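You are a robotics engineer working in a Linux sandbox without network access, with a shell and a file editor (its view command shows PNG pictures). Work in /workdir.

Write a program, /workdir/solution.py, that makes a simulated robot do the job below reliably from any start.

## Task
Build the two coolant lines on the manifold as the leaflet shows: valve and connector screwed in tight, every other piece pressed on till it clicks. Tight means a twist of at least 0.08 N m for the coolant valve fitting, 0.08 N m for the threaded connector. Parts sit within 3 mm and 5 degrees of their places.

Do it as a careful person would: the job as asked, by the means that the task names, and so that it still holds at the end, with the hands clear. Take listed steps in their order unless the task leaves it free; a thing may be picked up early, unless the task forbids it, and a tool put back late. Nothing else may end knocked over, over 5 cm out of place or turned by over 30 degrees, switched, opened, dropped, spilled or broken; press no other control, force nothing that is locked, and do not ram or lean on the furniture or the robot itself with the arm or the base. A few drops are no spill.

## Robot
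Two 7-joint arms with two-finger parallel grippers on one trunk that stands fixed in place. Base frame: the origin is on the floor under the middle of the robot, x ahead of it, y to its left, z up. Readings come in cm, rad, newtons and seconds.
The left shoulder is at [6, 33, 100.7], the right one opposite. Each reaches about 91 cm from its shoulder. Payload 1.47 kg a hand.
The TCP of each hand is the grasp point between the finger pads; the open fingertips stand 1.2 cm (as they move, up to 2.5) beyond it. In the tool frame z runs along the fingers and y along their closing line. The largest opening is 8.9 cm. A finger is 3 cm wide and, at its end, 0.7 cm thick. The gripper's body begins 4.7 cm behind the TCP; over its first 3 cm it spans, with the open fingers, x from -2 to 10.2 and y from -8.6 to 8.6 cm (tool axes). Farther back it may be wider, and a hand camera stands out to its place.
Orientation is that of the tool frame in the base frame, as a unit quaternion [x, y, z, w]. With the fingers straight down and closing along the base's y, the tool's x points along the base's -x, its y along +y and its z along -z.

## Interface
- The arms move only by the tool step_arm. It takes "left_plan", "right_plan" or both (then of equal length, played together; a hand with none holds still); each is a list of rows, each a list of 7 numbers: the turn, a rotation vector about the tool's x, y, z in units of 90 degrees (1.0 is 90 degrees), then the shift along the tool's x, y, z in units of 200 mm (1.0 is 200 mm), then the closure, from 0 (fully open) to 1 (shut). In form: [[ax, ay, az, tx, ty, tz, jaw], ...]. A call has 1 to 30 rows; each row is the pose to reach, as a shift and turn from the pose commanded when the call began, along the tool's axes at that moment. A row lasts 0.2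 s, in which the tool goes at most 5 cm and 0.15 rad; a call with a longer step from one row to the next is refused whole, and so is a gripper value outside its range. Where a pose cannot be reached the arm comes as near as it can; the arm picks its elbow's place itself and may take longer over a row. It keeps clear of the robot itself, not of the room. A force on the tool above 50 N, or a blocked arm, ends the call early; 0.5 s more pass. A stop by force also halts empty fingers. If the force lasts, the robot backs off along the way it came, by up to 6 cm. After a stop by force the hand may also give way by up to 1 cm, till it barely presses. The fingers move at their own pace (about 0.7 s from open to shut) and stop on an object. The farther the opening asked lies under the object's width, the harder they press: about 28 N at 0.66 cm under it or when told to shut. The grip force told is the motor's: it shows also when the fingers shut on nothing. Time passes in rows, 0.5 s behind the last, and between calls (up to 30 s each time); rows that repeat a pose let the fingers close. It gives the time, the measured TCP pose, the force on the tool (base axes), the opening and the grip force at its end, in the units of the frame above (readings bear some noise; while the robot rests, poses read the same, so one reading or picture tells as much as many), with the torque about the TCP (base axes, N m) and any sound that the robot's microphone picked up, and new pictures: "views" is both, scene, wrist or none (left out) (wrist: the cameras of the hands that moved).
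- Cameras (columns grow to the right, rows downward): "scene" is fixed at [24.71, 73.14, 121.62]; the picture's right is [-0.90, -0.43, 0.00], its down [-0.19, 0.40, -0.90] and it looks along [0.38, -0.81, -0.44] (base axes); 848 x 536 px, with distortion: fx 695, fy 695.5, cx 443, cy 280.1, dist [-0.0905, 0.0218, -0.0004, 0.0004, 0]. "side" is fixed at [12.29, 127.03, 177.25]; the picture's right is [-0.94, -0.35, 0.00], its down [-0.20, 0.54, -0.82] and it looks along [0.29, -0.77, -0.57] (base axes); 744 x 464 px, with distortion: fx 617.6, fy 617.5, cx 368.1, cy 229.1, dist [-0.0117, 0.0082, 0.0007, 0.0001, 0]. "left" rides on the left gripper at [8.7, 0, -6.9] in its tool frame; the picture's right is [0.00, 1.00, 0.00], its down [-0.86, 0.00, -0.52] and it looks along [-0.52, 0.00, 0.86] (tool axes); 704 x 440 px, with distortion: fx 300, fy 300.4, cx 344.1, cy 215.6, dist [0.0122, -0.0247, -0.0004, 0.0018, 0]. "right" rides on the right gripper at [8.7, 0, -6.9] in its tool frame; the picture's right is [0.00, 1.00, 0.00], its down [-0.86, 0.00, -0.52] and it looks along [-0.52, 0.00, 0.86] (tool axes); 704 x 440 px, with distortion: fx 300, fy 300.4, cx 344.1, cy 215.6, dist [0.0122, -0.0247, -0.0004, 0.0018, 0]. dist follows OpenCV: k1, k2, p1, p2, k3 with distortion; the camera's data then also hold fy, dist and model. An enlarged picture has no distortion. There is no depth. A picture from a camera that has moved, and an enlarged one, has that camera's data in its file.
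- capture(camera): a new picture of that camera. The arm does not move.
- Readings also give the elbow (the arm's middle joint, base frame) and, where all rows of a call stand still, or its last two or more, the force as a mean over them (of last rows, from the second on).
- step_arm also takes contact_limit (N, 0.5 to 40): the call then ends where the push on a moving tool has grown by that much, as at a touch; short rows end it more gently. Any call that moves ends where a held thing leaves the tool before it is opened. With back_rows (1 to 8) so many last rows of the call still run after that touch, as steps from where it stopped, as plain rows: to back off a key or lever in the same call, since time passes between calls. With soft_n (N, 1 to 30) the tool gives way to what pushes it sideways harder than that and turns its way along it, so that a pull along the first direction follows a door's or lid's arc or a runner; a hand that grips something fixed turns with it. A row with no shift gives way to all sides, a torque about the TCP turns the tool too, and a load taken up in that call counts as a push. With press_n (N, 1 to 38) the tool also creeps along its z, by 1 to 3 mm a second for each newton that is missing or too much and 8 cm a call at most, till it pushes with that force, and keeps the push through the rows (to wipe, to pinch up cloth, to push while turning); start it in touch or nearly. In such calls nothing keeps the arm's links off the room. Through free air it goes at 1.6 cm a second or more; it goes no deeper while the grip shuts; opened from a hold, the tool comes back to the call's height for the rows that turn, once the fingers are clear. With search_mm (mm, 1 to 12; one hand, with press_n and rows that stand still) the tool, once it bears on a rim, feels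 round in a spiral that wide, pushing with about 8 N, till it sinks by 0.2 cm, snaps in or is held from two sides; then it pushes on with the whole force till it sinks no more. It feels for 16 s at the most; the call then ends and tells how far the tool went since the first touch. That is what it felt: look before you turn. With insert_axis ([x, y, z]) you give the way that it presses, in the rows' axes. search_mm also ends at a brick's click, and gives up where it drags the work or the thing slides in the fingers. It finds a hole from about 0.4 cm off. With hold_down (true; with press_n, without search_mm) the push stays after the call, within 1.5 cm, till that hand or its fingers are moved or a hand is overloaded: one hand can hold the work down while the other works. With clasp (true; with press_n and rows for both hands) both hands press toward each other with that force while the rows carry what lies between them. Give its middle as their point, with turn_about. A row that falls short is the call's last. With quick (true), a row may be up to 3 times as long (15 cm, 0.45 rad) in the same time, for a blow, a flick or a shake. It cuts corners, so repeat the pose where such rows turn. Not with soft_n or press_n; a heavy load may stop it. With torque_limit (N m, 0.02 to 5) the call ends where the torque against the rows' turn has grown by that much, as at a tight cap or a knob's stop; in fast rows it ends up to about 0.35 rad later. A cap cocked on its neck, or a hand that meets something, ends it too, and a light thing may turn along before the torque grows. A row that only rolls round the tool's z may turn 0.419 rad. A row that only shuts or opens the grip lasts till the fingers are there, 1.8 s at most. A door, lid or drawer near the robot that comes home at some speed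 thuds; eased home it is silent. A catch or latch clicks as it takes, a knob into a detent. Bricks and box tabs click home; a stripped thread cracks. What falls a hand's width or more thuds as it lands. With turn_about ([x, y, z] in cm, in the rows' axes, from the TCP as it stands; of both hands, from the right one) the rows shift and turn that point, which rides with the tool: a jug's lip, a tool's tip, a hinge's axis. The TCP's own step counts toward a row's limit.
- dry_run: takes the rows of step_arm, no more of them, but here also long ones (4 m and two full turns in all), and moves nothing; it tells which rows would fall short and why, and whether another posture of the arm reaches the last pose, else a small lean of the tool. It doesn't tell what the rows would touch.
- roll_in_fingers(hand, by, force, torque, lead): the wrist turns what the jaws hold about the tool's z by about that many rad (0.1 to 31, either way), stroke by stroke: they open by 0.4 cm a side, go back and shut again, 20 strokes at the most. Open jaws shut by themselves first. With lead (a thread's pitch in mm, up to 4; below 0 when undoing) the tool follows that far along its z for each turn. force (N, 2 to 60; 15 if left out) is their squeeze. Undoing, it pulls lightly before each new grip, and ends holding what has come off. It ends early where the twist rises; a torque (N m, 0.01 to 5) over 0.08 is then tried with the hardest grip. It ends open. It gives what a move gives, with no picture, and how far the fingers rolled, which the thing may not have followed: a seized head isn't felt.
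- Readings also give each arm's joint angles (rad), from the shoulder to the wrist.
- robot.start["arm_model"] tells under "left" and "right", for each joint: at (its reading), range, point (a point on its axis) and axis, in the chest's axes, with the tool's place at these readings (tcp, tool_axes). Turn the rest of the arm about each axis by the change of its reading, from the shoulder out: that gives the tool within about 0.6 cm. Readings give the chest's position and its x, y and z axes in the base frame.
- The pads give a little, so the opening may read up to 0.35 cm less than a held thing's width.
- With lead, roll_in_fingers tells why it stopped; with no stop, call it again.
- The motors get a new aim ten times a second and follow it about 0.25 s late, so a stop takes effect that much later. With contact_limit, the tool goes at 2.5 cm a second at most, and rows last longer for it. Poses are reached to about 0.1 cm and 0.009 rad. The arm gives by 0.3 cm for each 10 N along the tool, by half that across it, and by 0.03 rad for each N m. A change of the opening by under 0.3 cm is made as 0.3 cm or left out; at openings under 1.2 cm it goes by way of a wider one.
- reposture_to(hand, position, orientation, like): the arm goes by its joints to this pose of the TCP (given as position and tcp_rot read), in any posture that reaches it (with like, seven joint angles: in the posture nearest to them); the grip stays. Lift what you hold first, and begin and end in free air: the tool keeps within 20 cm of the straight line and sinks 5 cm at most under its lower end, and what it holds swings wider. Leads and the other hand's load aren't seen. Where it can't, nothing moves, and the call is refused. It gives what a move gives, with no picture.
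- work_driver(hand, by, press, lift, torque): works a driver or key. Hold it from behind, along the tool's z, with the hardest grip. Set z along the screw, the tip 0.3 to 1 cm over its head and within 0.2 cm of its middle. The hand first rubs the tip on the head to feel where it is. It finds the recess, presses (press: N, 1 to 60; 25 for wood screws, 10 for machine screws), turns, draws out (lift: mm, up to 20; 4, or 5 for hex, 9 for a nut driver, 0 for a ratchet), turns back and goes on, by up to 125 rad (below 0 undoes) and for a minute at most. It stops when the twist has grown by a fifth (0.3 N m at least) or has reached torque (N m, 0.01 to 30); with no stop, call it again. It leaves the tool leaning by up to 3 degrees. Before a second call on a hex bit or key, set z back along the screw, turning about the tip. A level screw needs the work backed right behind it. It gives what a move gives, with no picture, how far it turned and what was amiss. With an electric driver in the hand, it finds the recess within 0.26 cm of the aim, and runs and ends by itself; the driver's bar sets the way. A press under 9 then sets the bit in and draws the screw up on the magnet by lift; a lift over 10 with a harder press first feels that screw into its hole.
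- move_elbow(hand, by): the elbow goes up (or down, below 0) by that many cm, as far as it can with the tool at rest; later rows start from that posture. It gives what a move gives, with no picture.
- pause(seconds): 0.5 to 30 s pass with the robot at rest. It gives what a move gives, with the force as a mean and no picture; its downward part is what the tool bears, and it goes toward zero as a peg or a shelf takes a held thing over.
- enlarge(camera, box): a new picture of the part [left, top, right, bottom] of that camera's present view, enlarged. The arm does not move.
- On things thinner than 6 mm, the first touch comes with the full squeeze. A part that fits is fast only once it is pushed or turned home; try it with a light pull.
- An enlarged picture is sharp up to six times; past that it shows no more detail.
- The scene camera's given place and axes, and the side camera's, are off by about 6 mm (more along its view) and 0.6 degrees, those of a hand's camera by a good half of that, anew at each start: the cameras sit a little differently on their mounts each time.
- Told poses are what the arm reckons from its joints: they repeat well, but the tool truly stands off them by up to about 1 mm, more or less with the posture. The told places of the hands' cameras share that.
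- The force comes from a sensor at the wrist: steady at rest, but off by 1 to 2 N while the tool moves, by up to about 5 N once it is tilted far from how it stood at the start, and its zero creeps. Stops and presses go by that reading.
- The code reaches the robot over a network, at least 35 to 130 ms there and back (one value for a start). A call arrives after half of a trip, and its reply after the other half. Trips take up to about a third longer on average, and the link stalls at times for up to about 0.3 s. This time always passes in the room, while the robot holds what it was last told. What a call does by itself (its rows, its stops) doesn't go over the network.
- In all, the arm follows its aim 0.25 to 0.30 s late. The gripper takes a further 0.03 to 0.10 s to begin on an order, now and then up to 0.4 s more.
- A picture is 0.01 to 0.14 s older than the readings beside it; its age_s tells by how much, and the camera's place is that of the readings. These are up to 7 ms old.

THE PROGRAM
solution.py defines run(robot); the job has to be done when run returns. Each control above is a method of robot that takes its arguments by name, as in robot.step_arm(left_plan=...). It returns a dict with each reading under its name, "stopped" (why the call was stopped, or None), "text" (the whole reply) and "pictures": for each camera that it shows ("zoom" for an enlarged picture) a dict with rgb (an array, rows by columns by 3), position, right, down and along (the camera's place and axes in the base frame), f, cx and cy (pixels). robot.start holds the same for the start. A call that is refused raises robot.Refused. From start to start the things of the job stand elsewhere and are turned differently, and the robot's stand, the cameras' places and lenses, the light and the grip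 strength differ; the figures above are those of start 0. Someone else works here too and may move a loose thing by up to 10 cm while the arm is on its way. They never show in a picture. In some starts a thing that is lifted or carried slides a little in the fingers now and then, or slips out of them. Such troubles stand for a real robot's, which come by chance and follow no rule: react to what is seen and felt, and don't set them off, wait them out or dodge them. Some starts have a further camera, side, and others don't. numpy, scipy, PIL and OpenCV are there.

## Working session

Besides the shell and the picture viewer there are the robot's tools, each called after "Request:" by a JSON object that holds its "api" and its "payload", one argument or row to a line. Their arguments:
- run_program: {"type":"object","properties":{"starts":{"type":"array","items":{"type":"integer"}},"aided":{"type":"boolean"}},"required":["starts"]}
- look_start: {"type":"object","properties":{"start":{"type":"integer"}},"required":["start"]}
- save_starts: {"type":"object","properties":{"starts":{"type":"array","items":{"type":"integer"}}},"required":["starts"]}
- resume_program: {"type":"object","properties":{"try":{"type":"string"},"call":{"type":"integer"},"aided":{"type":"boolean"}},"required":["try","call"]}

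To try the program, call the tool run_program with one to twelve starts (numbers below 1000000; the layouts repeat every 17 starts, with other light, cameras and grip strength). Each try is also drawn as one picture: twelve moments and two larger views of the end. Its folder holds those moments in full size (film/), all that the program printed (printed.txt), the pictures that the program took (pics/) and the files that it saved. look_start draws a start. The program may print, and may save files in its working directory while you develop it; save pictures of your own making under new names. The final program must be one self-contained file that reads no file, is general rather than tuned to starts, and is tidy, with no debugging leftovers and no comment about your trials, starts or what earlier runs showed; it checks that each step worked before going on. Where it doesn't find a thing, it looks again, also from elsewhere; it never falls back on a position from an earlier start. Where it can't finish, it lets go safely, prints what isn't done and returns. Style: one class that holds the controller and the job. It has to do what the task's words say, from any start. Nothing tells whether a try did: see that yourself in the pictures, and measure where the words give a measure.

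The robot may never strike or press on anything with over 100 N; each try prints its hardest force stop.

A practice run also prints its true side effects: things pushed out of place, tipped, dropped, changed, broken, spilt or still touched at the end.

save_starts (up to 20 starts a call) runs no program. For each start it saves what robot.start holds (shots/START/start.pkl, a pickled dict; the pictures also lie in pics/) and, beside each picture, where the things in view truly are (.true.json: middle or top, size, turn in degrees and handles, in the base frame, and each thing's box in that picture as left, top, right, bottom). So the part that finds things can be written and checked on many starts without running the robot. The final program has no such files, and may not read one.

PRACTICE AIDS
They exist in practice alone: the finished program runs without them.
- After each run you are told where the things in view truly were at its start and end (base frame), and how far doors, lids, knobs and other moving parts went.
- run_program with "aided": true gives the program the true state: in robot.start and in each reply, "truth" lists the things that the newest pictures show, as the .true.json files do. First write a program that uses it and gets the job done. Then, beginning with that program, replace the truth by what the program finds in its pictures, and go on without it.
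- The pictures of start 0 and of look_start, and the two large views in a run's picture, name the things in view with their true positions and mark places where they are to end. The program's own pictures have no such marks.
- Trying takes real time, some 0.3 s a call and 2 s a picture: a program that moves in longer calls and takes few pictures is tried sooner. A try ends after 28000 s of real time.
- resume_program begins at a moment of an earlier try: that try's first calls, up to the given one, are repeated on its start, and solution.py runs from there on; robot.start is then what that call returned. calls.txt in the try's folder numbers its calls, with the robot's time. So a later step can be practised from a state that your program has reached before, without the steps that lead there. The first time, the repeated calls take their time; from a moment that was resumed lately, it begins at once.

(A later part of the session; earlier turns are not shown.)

```bash
cd /workdir && cat src/c_parts.py src/d_fit.py
```

```text
# ---------------------------------------------------------------- the parts

def lathe(profile, sides=28, at=0.0):
    angles = np.arange(sides) * 2 * np.pi / sides
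    return np.array([(at + r * np.cos(a), r * np.sin(a), z) for z, r in profile for a in angles])


def ball(top, at=0.0):
    return lathe([(top - 0.6 + 0.75 * np.sin(a), 0.75 * np.cos(a)) for a in np.linspace(-0.927, 0.927, 9)], 20, at)


def tube(begin, end):
    knob = lathe([(0.56 * np.sin(a), 0.56 * np.cos(a)) for a in np.linspace(-1.2, 1.2, 5)], 12)[:, [0, 2, 1]]
    return np.vstack([knob + (begin[0], 0, begin[1]), knob + (end[0], 0, end[1])])


def hose(beads):
    return [piece + 1.7 * i * Z for i in range(beads) for piece in (lathe([(0, 1), (0.82, 1), (1.58, 0.46)]), ball(2.6))]


def skin_of(piece):
    """Points a finger's margin apart all over a convex piece."""
    corners = piece[ConvexHull(piece).simplices]
    shares = np.array([(i, j, 12 - i - j) for i in range(13) for j in range(13 - i)]) / 12
    points = (shares @ corners).reshape(-1, 3)
    return points[np.unique(np.round(points / 0.14), axis=0, return_index=True)[1]]


def make_shape(name, colour, pieces, waist, lie=90, wide=False, extra=(), nips=()):
    """A part as convex pieces.

    The waist lists the heights at which it is widest, where pads hold it for fitting. Nips are lesser places to
    take it by, as a point and a width along x. Lie is how far it is tipped when it lies on its side.
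    """
    points = np.vstack(pieces)
    ends, height = np.cumsum([len(piece) for piece in pieces]), points[:, 2].max()
    return Record(name=name, colour=colour, points=points, pieces=list(zip([0, *ends], ends)), height=height,
                  middle=height / 2 * Z, radius=length(points - height / 2 * Z).max(), waist=np.outer(waist, Z),
                  wide=wide, lie=np.radians(lie), nips=nips, skin=np.vstack([skin_of(piece) for piece in [*pieces, *extra]]))


THREAD = [lathe([(0, 0.61), (0.9, 0.61)]), lathe([(0.9, 1.1), (2.1, 1.1)], 6)]
HANDLE = box_points((-0.35, -2.1, 2.25), (0.35, -1.45, 3.9), 0.35)
LEVER = np.vstack([box_points((-0.24, -2.04, 2.3), (0.24, -1.48, 3.86), 0.12),
                   lathe([(-1.15, 0.43), (-1.3, 0.43), (-1.45, 0.43)], 16)[:, [0, 2, 1]] + 3.08 * Z])
MOUTH = [lathe([(3.08, 0.3), (3.6, 0.26)], 12, at) for at in (-1.42, 1.42)]
FORK = [piece for s in (1, -1)
        for piece in (tube((0, 1.54), (1.88 * s, 2.28)), tube((2 * s, 2.47), (2 * s, 3.3)), ball(4.5, 2 * s))]
BEAD_WAISTS = (1.7 * np.arange(4)[:, None] + [0.1, 0.4, 0.7]).ravel()
VALVE = make_shape("valve", "orange", THREAD + [lathe([(2.1, 0.92), (2.38, 1.1), (3.67, 1.1), (4.24, 0.59)]), ball(5.4)],
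                   (2.5, 2.8, 3.1, 3.4, 3.65), extra=[HANDLE], nips=[((0, 0, 1.5), 2.2)])
CONNECTOR = make_shape("connector", "orange", THREAD + [lathe([(2.1, 0.59), (2.6, 0.59)]), ball(3.6)],
                       (1.0, 1.25, 1.5, 1.75, 2.0), nips=[((0, 0, 3.0), 1.5)])
SHORT_HOSE = make_shape("short hose", "blue", hose(2), BEAD_WAISTS[:6], nips=[((0, 0, 3.7), 1.5)])
LONG_HOSE = make_shape("long hose", "blue", hose(4), BEAD_WAISTS)
BRANCH = make_shape("branch", "orange", [lathe([(0, 1), (0.9, 1), (1.5, 0.62)])] + FORK, (3.9,), 95, True,
                    nips=[((0, 0, 0.45), 2.0), ((2, 0, 3.9), 1.5), ((-2, 0, 3.9), 1.5)])
ROUND_NOZZLE = make_shape("round nozzle", "orange", [lathe([(0, 1), (0.8, 1), (3.2, 0.36)])], (0.1, 0.3, 0.5, 0.7), 106)
FLAT_NOZZLE = make_shape("flat nozzle", "orange",
                         [lathe([(0, 1.02), (0.86, 0.99)]), np.vstack([lathe([(0.86, 0.93)]), *MOUTH])],
                         (3.1, 3.3, 3.5), 105, True, nips=[((0, 0, 0.4), 2.05)])

SOCKET_DEPTH, THREAD_DEPTH, LEAD_IN, SEATED = 0.9, 0.9, 0.5, 0.15
THREAD_TURNS, THREAD_PITCH_MM = 3, 1.4


def leaflet_steps():
    """The parts in the leaflet's order, each with its finished pose and the step whose part carries it."""
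    steps = []
    for shape, under, offset in ((VALVE, None, PORTS[0]), (CONNECTOR, None, PORTS[1]), (SHORT_HOSE, 1, 0 * Y),
                                 (BRANCH, 2, 0 * Y), (ROUND_NOZZLE, 3, -2 * Y), (ROUND_NOZZLE, 3, 2 * Y),
                                 (LONG_HOSE, 0, 0 * Y), (FLAT_NOZZLE, 6, 0 * Y)):
        below = None if under is None else steps[under]
        foot = offset + (below.frame[:3, 3] + (below.shape.height - SOCKET_DEPTH) * Z if below else -THREAD_DEPTH * Z)
        steps.append(Record(shape=shape, frame=pose(rot_z(-np.pi / 2), foot), below=below, part=None, done=False))
    return steps


def lying(shape, heading):
    """The turn of a part that lies on its side with its top toward a heading."""
    return rot_z(heading + np.pi / 2) @ rot(shape.lie * X)


# ---------------------------------------------------------------- fitting parts to their outlines

def paint(view, colour):
    """Where a view shows orange or blue plastic, and points along that area's outline."""
    if colour not in view.paints:
        r, g, b = np.moveaxis(view.soft, -1, 0)
        if colour == "orange":
            strength, pure = r - 1.15 * g, (g < 0.63 * r) & (b < 0.55 * r) & (g - b < 0.45 * (r - b)) & (r > 25)
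        else:
            strength, pure = b - 1.15 * r, (r < 0.62 * b) & (g - r < 0.54 * (b - r)) & (b > 20)
        near = disc(3)
        level = cv2.GaussianBlur(cv2.dilate(strength, near) + cv2.erode(strength, near), (0, 0), 1.5) / 2
        pure = cv2.morphologyEx(pure.astype(np.uint8), cv2.MORPH_OPEN, disc(1))
        mask = (cv2.erode(pure, disc(2)) > 0) | (cv2.dilate(pure, disc(2)) > 0) & (strength > level)
        mask = cv2.GaussianBlur(mask.astype(np.float32), (0, 0), 1.0)
        loops = cv2.findContours((mask > 0.5).astype(np.uint8), cv2.RETR_LIST, cv2.CHAIN_APPROX_NONE)[0]
        loops = [loop[:, 0] for loop in loops if len(loop) > 30] + [np.zeros((0, 2), int)]
        stride = max(1, int(view.focal / 250))
        steps = np.concatenate([length(np.roll(loop, -stride, 0) - loop)[::stride] for loop in loops])
        x, y = np.concatenate([loop[::stride] for loop in loops]).T
        slope = np.stack(np.gradient(mask)[::-1], -1)[y, x]
        normals = -unit(slope)
        pixels = np.stack([x, y], -1) + normals * ((mask[y, x] - 0.5) / np.maximum(length(slope), 0.2))[:, None]
        whole = cv2.erode(view.open.astype(np.uint8), disc(3), borderValue=0)[y, x] > 0
        view.paints[colour] = Record(mask=mask, pixels=pixels[whole], normals=normals[whole], steps=steps[whole])
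    return view.paints[colour]


def hulls(shape, flat):
    """For each convex piece of a shape, the indices of the projected points on its outline."""
    flat = flat.astype(np.float32)
    return [cv2.convexHull(flat[low:high], returnPoints=False)[:, 0] + low for low, high in shape.pieces]


def silhouette(shape, flat, size):
    image = np.zeros(size, np.uint8)
    for hull in hulls(shape, flat):
        cv2.fillConvexPoly(image, np.round(flat[hull] * 16).astype(np.int32), 1, shift=4)
    return image


def gaps(shape, frame, view, pixels):
    """How far pixels lie outside a posed shape's outline, in cm; with the outline's points and normals there."""
    points = carry(frame, shape.points)
    flat = project(view, points)
    loops = hulls(shape, flat)
    first, second = np.concatenate(loops), np.concatenate([np.append(loop[1:], loop[0]) for loop in loops])
    sizes = [len(loop) for loop in loops]
    edges = flat[second] - flat[first]
    normals = unit(edges[:, ::-1] * [1, -1])
    beyond = pixels @ normals.T - (flat[first] * normals).sum(1)
    piece = np.maximum.reduceat(beyond, np.cumsum([0] + sizes[:-1]), axis=1).argmin(1)
    edge = np.where(np.repeat(np.arange(len(sizes)), sizes) == piece[:, None], beyond, -np.inf).argmax(1)
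    share = np.clip(((pixels - flat[first[edge]]) * edges[edge]).sum(1) / ((edges[edge] ** 2).sum(1) + 1e-9), 0, 1)
    spots = points[first[edge]] + share[:, None] * (points[second[edge]] - points[first[edge]])
    scale = carry(view.to_camera, spots)[:, 2] / view.focal
    return Record(gap=beyond[np.arange(len(edge)), edge] * scale, spots=spots, normals=normals[edge], scale=scale)


def evidence(shape, frame, views, others=(), reach=1.0):
    """The outline points of each view that lie near a posed shape and that other parts do not account for."""
    found = []
    middle = carry(frame, shape.middle)
    for view in views:
        seen, depth = paint(view, shape.colour), carry(view.to_camera, middle)[2]
        near = np.flatnonzero(length(seen.pixels - project(view, middle)) * depth < 1.3 * (shape.radius + reach) * view.focal)
        if len(near):
            near = near[gaps(shape, frame, view, seen.pixels[near]).gap < reach]
        for other in others:
            if len(near) and length(other.frame[:3, 3] - middle) < 14:
                near = near[gaps(other.shape, other.frame, view, seen.pixels[near]).gap > 0.1]
        if len(near) > 10:
            thin = len(near) // 160 + 1
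            near = near[::thin]
            found.append(Record(view=view, pixels=seen.pixels[near], normals=seen.normals[near],
                                steps=seen.steps[near] * thin))
    return found


def fit(shape, frame, found, spreads=(0.5, 0.4, 0.3, 0.2, 0.15, 0.1, 0.07, 0.07), hold=None):
    """Moves a shape onto outline points. Hold gives rows that a step from the first pose should keep at zero."""
    moved = np.zeros(6)
    for spread in spreads:
        middle = carry(frame, shape.middle)
        left, right = np.diag([0.05] * 3 + [0.15] * 3), np.zeros(6)
        if hold is not None:
            left, right = left + hold.T @ hold, -hold.T @ hold @ moved
        for seen in found:
            view, at = seen.view, gaps(shape, frame, seen.view, seen.pixels)
            tilt = (at.normals * (seen.pixels - view.centre)).sum(1, keepdims=True) / view.focal
            push = np.hstack([at.normals, -tilt]) @ view.to_camera[:3, :3]
            rows = np.hstack([push, np.cross(at.spots - middle, push)])
            weight = (seen.steps * at.scale * np.maximum(0, (at.normals * seen.normals).sum(1)) ** 2
                      / (1 + (at.gap / spread) ** 2) ** 2 * 0.1 / (0.05 + at.scale))
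            left, right = left + rows.T @ (rows * weight[:, None]), right + rows.T @ (weight * at.gap)
        step = np.linalg.solve(left, right)
        step /= max(1, length(step[:3]) / 0.7, length(step[3:]) / 0.3)
        frame, moved = shifted(turned(frame, rot(step[3:]), middle), step[:3]), moved + step
    return frame


def agreement(shape, frame, found):
    """The share of a posed shape's outline that the views confirm, less the outline that they show inside it.

    Each view may be off by a little.
    """
    shares = []
    for seen in found:
        view, at = seen.view, gaps(shape, frame, seen.view, seen.pixels)
        flat = project(view, carry(frame, shape.points))
        zoom = 60 / np.ptp(flat, axis=0).max()
        image = silhouette(shape, (flat - flat.min(0)) * zoom + 2, (65, 65))
        loop = max(cv2.findContours(image, cv2.RETR_EXTERNAL, cv2.CHAIN_APPROX_NONE)[0], key=len)[:, 0]
        visible = cv2.remap(view.open.astype(np.float32), *((loop - 2) / zoom + flat.min(0)).T[:, None].astype(np.float32), 0).mean()
        slack, facing = 0.045 + 0.35 * at.scale, (at.normals * seen.normals).sum(1) > 0.6
        for _ in range(3):
            weighted = at.normals.T * seen.steps * at.scale * facing / (1 + (at.gap / 0.2) ** 2) ** 2
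            at.gap -= at.normals @ np.linalg.solve(weighted @ at.normals + 1.5 * np.eye(2), weighted @ at.gap)
        along = np.exp(-(at.gap / slack) ** 2 / 2) * facing
        inside = np.clip(-at.gap / slack / 2 - 1, 0, 1)
        if visible > 0.6:
            shares.append(seen.steps @ (along - 0.4 * inside) * zoom / cv2.arcLength(loop, True) / visible)
    return float(np.mean(sorted(shares)[-3:])) if shares else 0.0


def coverage(shape, frame, view):
    """The share of a posed shape's area, as far as the fingers leave it in view, that has the shape's colour."""
    area = (silhouette(shape, project(view, carry(frame, shape.points)), view.open.shape) > 0) & view.open
    return paint(view, shape.colour).mask[area].mean() if area.sum() > 50 else 1.0


def turn_to_handle(frame, views):
    """A valve's frame, rolled about its axis to where the views show the black handle."""
    rolls = np.radians(np.arange(0, 360, 2))
    points, middle = carry(frame @ pose(rot_z(rolls)), LEVER), carry(frame, 3 * Z)
    around = carry(frame, lathe([(height, 2.9) for height in (1.5, 3.3, 5.1)]))[None]
    score = 5 * np.minimum(0, points[..., 2].min(1) + 0.15)
    for view in views:
        orange = paint(view, "orange").mask
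        plain = (sample(view, orange, around) < 0.1) & (sample(view, view.open, around) > 0.9)
        if plain.sum() > 30:
            tone = view.soft.mean(-1) + 2 * np.ptp(view.soft, axis=-1)
            dark = np.clip((1 - tone / min(0.85 * np.median(sample(view, tone, around)[plain]), 75)) / 0.15, -1, 1)
            sight = unit(view.eye - middle)
            only_across = 30 * np.vstack([np.eye(6)[3:], [*sight, 0, 0, 0]])
            shift = (fit(VALVE, frame, evidence(VALVE, frame, [view], (), 0.3), (0.1, 0.05), only_across) - frame)[:3, 3]
            hidden = ((points - middle) @ sight < 0.3) * sample(view, orange, points + shift)
            seen = sample(view, dark * view.open, points + shift) * (1 - hidden)
            score = score + seen.mean(1) * min(1, view.focal / length(view.eye - middle) / 30)
    near = np.cos(rolls - rolls[score.argmax()]) > 0.8
    weight = near * np.maximum(0, score - score.max() + 0.15 * (score.max() - np.median(score)) + 1e-6)
    return frame @ pose(rot_z(np.angle(weight @ np.exp(1j * rolls))))


def refine(part, views, others, reach=0.5, hold=None):
    """Fits a part anew to the views, and tells how well they agree with it."""
    for spreads in ((reach, reach / 2, 0.2, 0.15), (0.15, 0.1, 0.07, 0.07, 0.05)):
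        found = evidence(part.shape, part.frame, views, others, max(0.4, spreads[0]))
        part.frame = fit(part.shape, part.frame, found, spreads, hold)
        if part.shape is VALVE:
            part.frame = turn_to_handle(part.frame, views)
    return agreement(part.shape, part.frame, found)


def unexplained(view, colour, parts):
    mask = paint(view, colour).mask.copy()
    for part in parts:
        flat = project(view, carry(part.frame, part.shape.points))
        if abs(flat).max() < 5000:
            mask[cv2.dilate(silhouette(part.shape, flat, mask.shape), disc(2)) > 0] = 0
    return mask


def guesses(shapes, view, mask, middle, radius):
    """Likely poses of shapes within one patch of colour, from sliding their outlines over it."""
    step = 0.15
    sight = unit(middle - view.eye)
    across = unit(np.cross(sight, view.to_camera[0, :3]))
    axes = np.array([across, np.cross(sight, across)])
    ticks = step * np.arange(-int((radius + 2) / step), int((radius + 2) / step) + 1)
    plane = middle + np.stack(np.meshgrid(ticks, ticks), -1) @ axes
    patch, out = sample(view, mask, plane), []
    for shape in shapes:
        half, ranked = int(shape.radius / step) + 5, []
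        turns = [lying(shape, heading) for heading in np.radians(np.arange(0, 360, 10))]
        turns += [rot_z(heading) @ flip for flip in (np.eye(3), TOOL_DOWN)
                  for heading in np.radians(np.arange(0, 180, 20 if shape.wide else 180))]
        for turn in turns:
            image = silhouette(shape, (shape.points - shape.middle) @ turn.T @ axes.T / step + half, (2 * half + 1,) * 2)
            inner, outer = image - 0.7 * cv2.erode(image, disc(2)), cv2.dilate(image, disc(2)) - image
            match = cv2.filter2D(patch, -1, inner / inner.sum() - outer / outer.sum(), borderType=cv2.BORDER_CONSTANT)
            _, score, _, (column, row) = cv2.minMaxLoc(match)
            ranked.append((score, turn, plane[row, column]))
        kept = []
        for score, turn, place in sorted(ranked, key=lambda entry: -entry[0]):
            if score > 0.33 and len(kept) < 3 and all(angle_between(turn[:, 2], old[:, 2]) > 0.6 for old in kept):
                kept.append(turn)
                height = middle[2] + abs(turn[2, 2]) * max(0, shape.height / 2 - 1.3)
                out.append(Record(shape=shape, frame=pose(turn, on_level(view, project(view, place), height) - turn @ shape.middle)))
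    return out


def find_parts(views, area, wanted, known):
    """Finds the wanted shapes among the orange and blue patches on an area of the bench."""
    wanted, found = list(wanted), []
    level = FLOOR + 1.3 * Z
    visible = [flattened(view, view.open, 1.3) for view in views]
    for colour, _ in product(("orange", "blue"), range(3)):
        shapes = list({shape.name: shape for shape in wanted if shape.colour == colour}.values())
        masks = [unexplained(view, colour, known + found) for view in views] if shapes else []
        painted = sum(flattened(view, mask, 1.3) * seen for view, mask, seen in zip(views, masks, visible))
        patches = cv2.morphologyEx((area & (painted > 0.3 * sum(visible) + 0.2)).astype(np.uint8), cv2.MORPH_OPEN, disc(2))
        count, labels = cv2.connectedComponents(cv2.dilate(patches, disc(2)))
        options = []
        for cells in (labels == label for label in range(1, count)):
            middle = level[cells].mean(0)
            steep = [seen[cells].mean() ** 2 * unit(view.eye - middle)[2] for view, seen in zip(views, visible)]
            best = int(np.argmax(steep))
            options += guesses(shapes, views[best], masks[best], middle, length(level[cells] - middle).max())
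        for option in options:
            seen = evidence(option.shape, option.frame, views, known + found)
            option.frame = fit(option.shape, option.frame, seen)
            option.score = agreement(option.shape, option.frame, seen)
        while options:
            options = [option for option in options if option.score > 0.42 and option.shape.name in [s.name for s in wanted]
                       and -0.7 < carry(option.frame, option.shape.points)[:, 2].min() < BLOCK_TOP + 0.6]
            if options:
                best = options.pop(int(np.argmax([(o.score - 0.35) * o.shape.radius ** 0.5 for o in options])))
                best.score = refine(best, views, known + found, 0.3)
                wanted.pop([shape.name for shape in wanted].index(best.shape.name))
                found.append(best)
            for option in options:
                if length(option.frame[:3, 3] - best.frame[:3, 3]) < 12:
                    option.score = agreement(option.shape, option.frame, evidence(option.shape, option.frame, views, known + found))
    return found
```

```bash
cd /workdir && cat src/e_map.py src/f_grasp.py
```

```text
# ---------------------------------------------------------------- the height map of the bench

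CELL = 0.2
CORNER = np.array([-30.0, -56.0])
FLOOR = np.stack(np.meshgrid(np.arange(-30, 40, CELL), np.arange(-56, 56, CELL), [0.0], indexing="ij"), -1)[:, :, 0]
BACK, BESIDE = FLOOR[..., 0], abs(FLOOR[..., 1])
FINGER_MARGINS = (0.0, 0.2, 0.4, 0.7)
LEAFLET_SLOPE = 2.7
BOARD_TOP, TALLEST, VOID = 1.0, 10.5, -50.0
MANIFOLD_BOXES = (((-BASE_HALF[0], -BASE_HALF[1], 0), (*BASE_HALF, BASE_TOP)),
                  ((-BLOCK_HALF[0], -BLOCK_HALF[1], 0), (*BLOCK_HALF, BLOCK_TOP)),
                  ((0, -0.9, 0), (INLET_REACH, 0.9, BLOCK_TOP)))


def disc(radius):
    ticks = np.arange(-int(radius + 0.01), int(radius + 0.01) + 1)
    return (np.hypot(*np.meshgrid(ticks, ticks)) <= radius + 0.3).astype(np.uint8)


def spread(heights, radius):
    return cv2.dilate(heights.astype(np.float32), disc(radius / CELL))


def cells_of(points):
    cells = np.clip(((points[..., :2] - CORNER) / CELL + 0.5).astype(int), 0, np.array(BACK.shape) - 1)
    return cells[..., 0], cells[..., 1]


def headroom(heights, points):
    """The least height of each set of points over a map."""
    return (points[..., 2] - heights[cells_of(points)]).min(-1)


def flattened(view, image, level):
    """An image as it falls on a level plane, in the cells of the map."""
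    cells = np.array([[0, CELL, CORNER[0]], [CELL, 0, CORNER[1]], [0, 0, level], [0, 0, 1]])
    lens = np.array([[view.focal, 0, view.centre[0]], [0, view.focal, view.centre[1]], [0, 0, 1]])
    return cv2.warpPerspective(image.astype(np.float32), lens @ view.to_camera[:3] @ cells, BACK.shape[::-1],
                               flags=cv2.INTER_LINEAR | cv2.WARP_INVERSE_MAP)


def share_of(views, masks, level):
    """For each cell, the share of the views that see it in which it falls on their mask."""
    return (sum(flattened(view, mask & view.open, level) for view, mask in zip(views, masks))
            / (sum(flattened(view, view.open, level) for view in views) + 0.05))


def patches_of(mask):
    count, labels = cv2.connectedComponents(mask.astype(np.uint8))
    return [labels == label for label in range(1, count)]


def opened(mask, radius):
    return cv2.morphologyEx(mask.astype(np.uint8), cv2.MORPH_OPEN, disc(radius / CELL)) > 0


def bench_ends(views, bench):
    """How far the bench is seen to reach to the right and to the left."""
    along = np.arange(-90.0, 90.0)
    strip = carry(bench, np.stack(np.meshgrid(np.arange(-9.0, 20.0), along, [0.0]), -1)[:, :, 0])
    seen = np.max([sample(view, is_bench(view.soft) & view.open, strip) for view in views], 0)
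    along = along[(seen > 0.9).sum(1) >= 3]
    return np.array([along.min(), along.max()])


def unmapped_bench():
    """What is assumed of a bench not yet looked at: low things all over it, and a leaflet at the back."""
    return np.where(BACK < -16, VOID, np.maximum(np.where(BESIDE < 26, 6, TALLEST), (BACK - 14) * LEAFLET_SLOPE))


def find_boards(views, area):
    """The cells that flat dark boards cover."""
    dark = share_of(views, [is_grey(view.soft, 30, 95) for view in views], BOARD_TOP) > 0.7
    boards = np.zeros(BACK.shape, np.uint8)
    for patch in patches_of(opened(dark & area, 0.6)):
        box = cv2.minAreaRect(np.argwhere(patch)[:, ::-1].astype(np.float32))
        if patch.sum() * CELL ** 2 > 60 and patch.sum() > 0.6 * np.prod(box[1]):
            corners = cv2.boxPoints((box[0], np.add(box[1], 1), box[2]))
            cv2.fillConvexPoly(boards, np.round(corners * 16).astype(np.int32), 1, shift=4)
    return boards > 0


def covered(view, parts):
    """The pixels that parts cover in a view."""
    image = np.zeros(view.open.shape, np.uint8)
    for part in parts:
        points = carry(part.frame, part.shape.points)
        if carry(view.to_camera, points)[:, 2].min() > 3:
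            image |= silhouette(part.shape, project(view, points), image.shape)
            if part.shape is VALVE:
                handle = project(view, carry(part.frame, HANDLE))
                cv2.fillConvexPoly(image, cv2.convexHull(handle.astype(np.int32)), 1)
    return image


def carve(views, base, boards, parts):
    """For each cell, the level above which the views see past it to the bench, a board or the manifold."""
    floors = []
    for view in views:
        pixels = np.stack(np.indices(view.open.shape)[::-1], -1)
        on_board = spread(boards, 0.4)[cells_of(on_level(view, pixels, BOARD_TOP))] > 0
        light = np.minimum(view.soft.mean(-1), 255)
        even = abs(light / (cv2.medianBlur(light.astype(np.uint8), 31) + 1.0) - 1) < 0.15
        floor = (even & (is_bench(view.soft) | on_board & is_grey(view.soft, 35, 95))).astype(np.uint8)
        floor = cv2.morphologyEx(cv2.morphologyEx(floor, cv2.MORPH_OPEN, disc(2)), cv2.MORPH_CLOSE, disc(2))
        for low, high in MANIFOLD_BOXES:
            corners = box_points(np.subtract(low, 0.25), np.add(high, 0.25), 20)
            if carry(view.to_camera, corners)[:, 2].min() > 3:
                cv2.fillConvexPoly(floor, cv2.convexHull(project(view, corners).astype(np.int32)), 1)
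        floors.append(floor & view.open)
    plastic = [cv2.dilate(covered(view, parts), disc(6)) for view in views]
    heights, below = base.copy(), 0.0
    for level in [*np.arange(0.25, 3.1, 0.25), *np.arange(3.5, TALLEST + 0.1, 0.7)]:
        past = np.max([flattened(view, floor, below) for view, floor in zip(views, floors)], 0) > 0.5
        borne = below <= heights + 0.8 * (heights > 0)
        heights[borne & ~past & (share_of(views, plastic, below) < 0.45) & (level > base)] = level
        below = level
    things = np.where(heights > base + 0.3, heights, 0).astype(np.float32)
    return np.maximum(base, cv2.morphologyEx(things, cv2.MORPH_OPEN, disc(1)))


def cut_to_labels(views, heights, area):
    """Lowers the boxes in a map to the level at which the views agree on their white labels."""
    white = [is_grey(cv2.dilate(view.soft, disc(2)), 115, 500) for view in views]
    levels = np.arange(2.5, 8, 0.5)
    shares = np.array([share_of(views, white, level) for level in levels])
    for patch in patches_of(opened(area & (heights > 3), 2.5)):
        best = np.argmax((shares[:, patch] ** 4).sum(1) / (shares[:, patch].sum(1) + 1))
        box = spread(opened(patch & (shares[best] > 0.8), 1.0), 5.0) > 0
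        heights = np.where(box, np.minimum(heights, levels[best] + 0.4), heights)
    return heights


def free_depth(views):
    """Where the bench's front edge lies and, all along the bench, where the things at its back begin."""
    bare = opened(np.max([flattened(view, is_bench(view.soft) & view.open, 0) for view in views], 0) > 0.5, 0.6)
    front = BACK[np.argmax((bare & (BESIDE < 30)).sum(1) * CELL > 20), 0]
    reach = np.where(bare & (BACK < 20), BACK, 12).max(0, keepdims=True).astype(np.float32)
    return front, cv2.erode(cv2.morphologyEx(reach, cv2.MORPH_CLOSE, np.ones((1, 45))), np.ones((1, 15)))


def map_ground(views, front, back, parts):
    """The heights of the bare bench, boards and manifold, and of all that stands there besides the parts."""
    area = (BACK > front) & (BACK < back)
    boards = find_boards(views, area)
    base = boards * BOARD_TOP
    for low, high in MANIFOLD_BOXES:
        base[((FLOOR[..., :2] > np.subtract(low[:2], 0.05)) & (FLOOR[..., :2] < np.add(high[:2], 0.05))).all(-1)] = high[2]
    heights = cut_to_labels(views, carve(views, base, boards, parts), area)
    heights = np.where(BACK > back - 0.3, np.maximum(base, 1 + (BACK - back) * LEAFLET_SLOPE), heights)
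    heights = np.where(BACK < front + 0.7, np.where(BACK < front - 0.5, VOID, base), heights)
    return heights.astype(np.float32)


def with_parts(ground, parts):
    heights = ground.astype(np.float32)
    for part in parts:
        points = carry(part.frame, part.shape.skin)
        np.maximum.at(heights, cells_of(points), points[:, 2])
    return heights


def make_terrain(heights):
    """A height map, widened by the margins that fingers, hand and arm keep."""
    coarse = cv2.dilate(spread(heights, 0.5)[2::5, 2::5], disc(ARM_RADIUS / CELL / 5))
    return Record(fingers=[spread(heights, margin) for margin in FINGER_MARGINS], hand=spread(heights, 1.2),
                  passing=spread(heights, 2.2), arm=coarse.repeat(5, 0).repeat(5, 1))


# ---------------------------------------------------------------- ways to hold a part

PLAY, TIP_GAP = 0.35, 0.15
TILTS = np.radians([0, 10, -10, 20, -20, 30, -30, 42, -42, 55, -55])


@lru_cache(maxsize=None)
def finger_sweep(width):
    """Points on the outside of the room that the fingers need to close on this width, in the tool frame."""
    inner, tip = width / 2, fingertip(width)
    outer = inner + PLAY + PAD_THICK
    pad = box_points((-PAD_HALF, inner, tip - PAD_LENGTH), (PAD_HALF, outer, tip), 0.55)
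    pad = pad[(abs(pad[:, 0]) == PAD_HALF) | (pad[:, 2] == tip) | (pad[:, 1] == outer) & (pad[:, 2] > tip - 1.2)]
    backing = box_points((-0.9, outer + 0.55, tip - PAD_LENGTH), (0.9, outer + 0.55, tip - 0.9), 0.65)
    return np.vstack([pad, backing, pad * [1, -1, 1], backing * [1, -1, 1]])


def pad_depth(points, tip):
    """How far points in the tool frame lie inside the edge of the pads."""
    return np.minimum(PAD_HALF - abs(points[..., 0]), PAD_LENGTH / 2 - abs(points[..., 2] - tip + PAD_LENGTH / 2))


def closing_lines(part, for_fitting):
    """Lines along which the fingers may close on a part, each with the width and where the two pads may touch."""
    shape, turn = part.shape, part.frame[:3, :3]
    level = np.arctan2(-turn[2, 0], turn[2, 1])
    around = [X] if shape.wide else rot_z(level + np.radians(np.arange(0, 180, 15))) @ X
    lines = []
    for line in around:
        low, high = (shape.skin @ line).min(), (shape.skin @ line).max()
        spots = facing = shape.waist + line * (low + high) / 2
        if shape is VALVE and high - low > 2.45:
            facing = HANDLE[abs(HANDLE @ line) > abs(HANDLE @ line).max() - 0.02]
        lines.append(Record(line=line, width=high - low, spots=spots, facing=facing, whole=True))
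    if not for_fitting:
        for line, (point, width) in product(around, shape.nips):
            spots = np.array([point], float)
            lines.append(Record(line=line, width=width, spots=spots, facing=spots, whole=False))
        if shape is not BRANCH:
            spots = lathe([(shape.height / 2, 0.25)], 8)
            lines.append(Record(line=Z, width=shape.height, spots=spots, facing=spots, whole=True))
    return [entry for entry in lines if abs(turn[2] @ entry.line) < 0.55]


def pinches_along(part, entry, terrain):
    """Tool poses that close along one line with the fingers as deep as the terrain lets them go, and their merit."""
    line, spots = part.frame[:3, :3] @ entry.line, carry(part.frame, entry.spots)
    down = unit(line * line[2] - Z)
    level = np.cross(line, down)
    width = round(entry.width, 1)
    tip, sweep = fingertip(width), finger_sweep(width)
    turns = np.concatenate([np.stack([level, line, down], -1) @ rot_y(TILTS) @ rot_z(flip) for flip in (0.0, np.pi)])
    reach = np.ptp(spots @ level) / 2 + 1.3
    slides = np.linspace(-reach, reach, 2 * int(reach / 0.3) + 1)[:, None, None] * level
    tools = pose(turns, spots.mean(0) + slides - (tip - 1.3) * turns[:, :, 2]).reshape(-1, 4, 4)
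    points = carry(tools, sweep)
    for _ in range(1 if abs(line[2]) < 0.02 else 3):
        rise = np.clip(TIP_GAP - headroom(terrain.fingers[1], points), 0, 3)[:, None] * down / down[2]
        tools, points = shifted(tools, rise), points + rise[:, None]
    depths, facing = (pad_depth(carry(inverse(tools) @ part.frame, touch), tip) for touch in (entry.spots, entry.facing))
    depths = np.minimum(depths, facing.max(1, keepdims=True))
    keep = (depths.max(1) > (0.08 if part.shape is FLAT_NOZZLE else 0.28)) & (headroom(terrain.fingers[1], points) > 0.1)
    tools, points, depths = tools[keep], points[keep], depths[keep]
    keep = headroom(terrain.hand, carry(tools, hand_points(round(width + 1, 1))[1])) > 0.6
    own = carry(inverse(tools) @ part.frame, part.shape.skin[::7])
    keep &= own[..., 2].min(1) > -4
    if not entry.whole:
        beside = abs(own[..., 1]) - width / 2
        keep &= ~((abs(own[..., 0]) < PAD_HALF + 0.15) & (own[..., 2] < tip + 0.1) & (beside > 0.08) & (beside < 1.8)).any(1)
    tools, points, depths = tools[keep], points[keep], depths[keep]
    spare = sum(extra * (headroom(terrain.fingers[i], points) > 0.05) for i, extra in ((2, 0.2), (3, 0.3)))
    heights = np.where(depths > 0.12, entry.spots[:, 2], np.nan)
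    span = np.nan_to_num(np.fmax.reduce(heights, 1) - np.fmin.reduce(heights, 1))
    merit = 2.5 * np.minimum(depths.max(1), 0.7) + 0.4 * np.minimum(span, 1.8) + 1.4 * spare - 1.2 * abs(line[2])
    return [Record(tool=tool, width=entry.width, opening=min(WIDEST, entry.width + 2 * PLAY + room), down=down,
                   depth=depth, merit=value + 0.4 * (tool[:3, 2] @ down - 1))
            for tool, room, depth, value in zip(tools, spare, depths.max(1), merit)]


def pinches(part, terrain, for_fitting):
    return [pinch for entry in closing_lines(part, for_fitting) for pinch in pinches_along(part, entry, terrain)]


def upright_tools(step, held, width, terrain):
    """Tool poses that put a held part (its pose in the tool frame) on its place, each with its room to spare."""
    turns = np.radians([0, 180] if step.shape.wide else np.arange(0, 360, 15))
    foot = step.frame if step.below else shifted(step.frame, (THREAD_DEPTH - LEAD_IN) * Z)
    tools = foot @ pose(rot_z(turns)) @ inverse(held)
    tools = tools[tools[:, 0, 2] > -0.1]
    fingers = carry(tools, finger_sweep(round(width, 1)))
    body = headroom(terrain.hand, carry(tools, hand_points(round(width + 1, 1))[1]))
    clear = (headroom(terrain.fingers[0], fingers) > 0.3) & (body > 0.6) & (fingers[..., 2].min(1) > foot[2, 3] - 0.4)
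    spare = np.minimum(body, 2) / 4 + 0.5 * np.clip(headroom(terrain.fingers[0], fingers), 0, 0.8)
    return list(zip(tools[clear], spare[clear]))


def free_spots(heights, shape):
    """Level places on the bench or a board with room all round for a part and the fingers, the roomiest first."""
    spots = []
    for level in (0.0, BOARD_TOP):
        room = cv2.distanceTransform((abs(heights - level) < 0.1).astype(np.uint8), cv2.DIST_L2, 5) * CELL
        merit = (np.minimum(room - shape.radius, 3) + 0.4 * np.minimum(length(FLOOR * [1, 0.8, 0]), 14)
                 - 0.3 * np.maximum(0, abs(BACK - 2) - 6) - 0.2 * np.maximum(0, BESIDE - 20))
        merit[room < max(0.75 * shape.radius, 2.3)] = -np.inf
        for _ in range(6):
            cell = np.unravel_index(merit.argmax(), merit.shape)
            if np.isfinite(merit[cell]):
                spots.append((merit[cell], FLOOR[cell] + level * Z))
            merit[length(FLOOR - FLOOR[cell]) < 4] = -np.inf
    return [spot for _, spot in sorted(spots, key=lambda entry: -entry[0])]


def laid_down(shape, spot, heading, held):
    """The pose of a held part lying at a spot, rolled so that the tool points down as far as it can."""
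    turns = lying(shape, heading) @ rot_z(np.radians([0, 180] if shape.wide else np.arange(0, 360, 5)))
    turn = turns[(turns @ held[:3, :3].T)[:, 2, 2].argmin()]
    middle = spot - ((shape.skin - shape.middle) @ turn[2]).min() * Z
    return pose(turn, middle - turn @ shape.middle)
```

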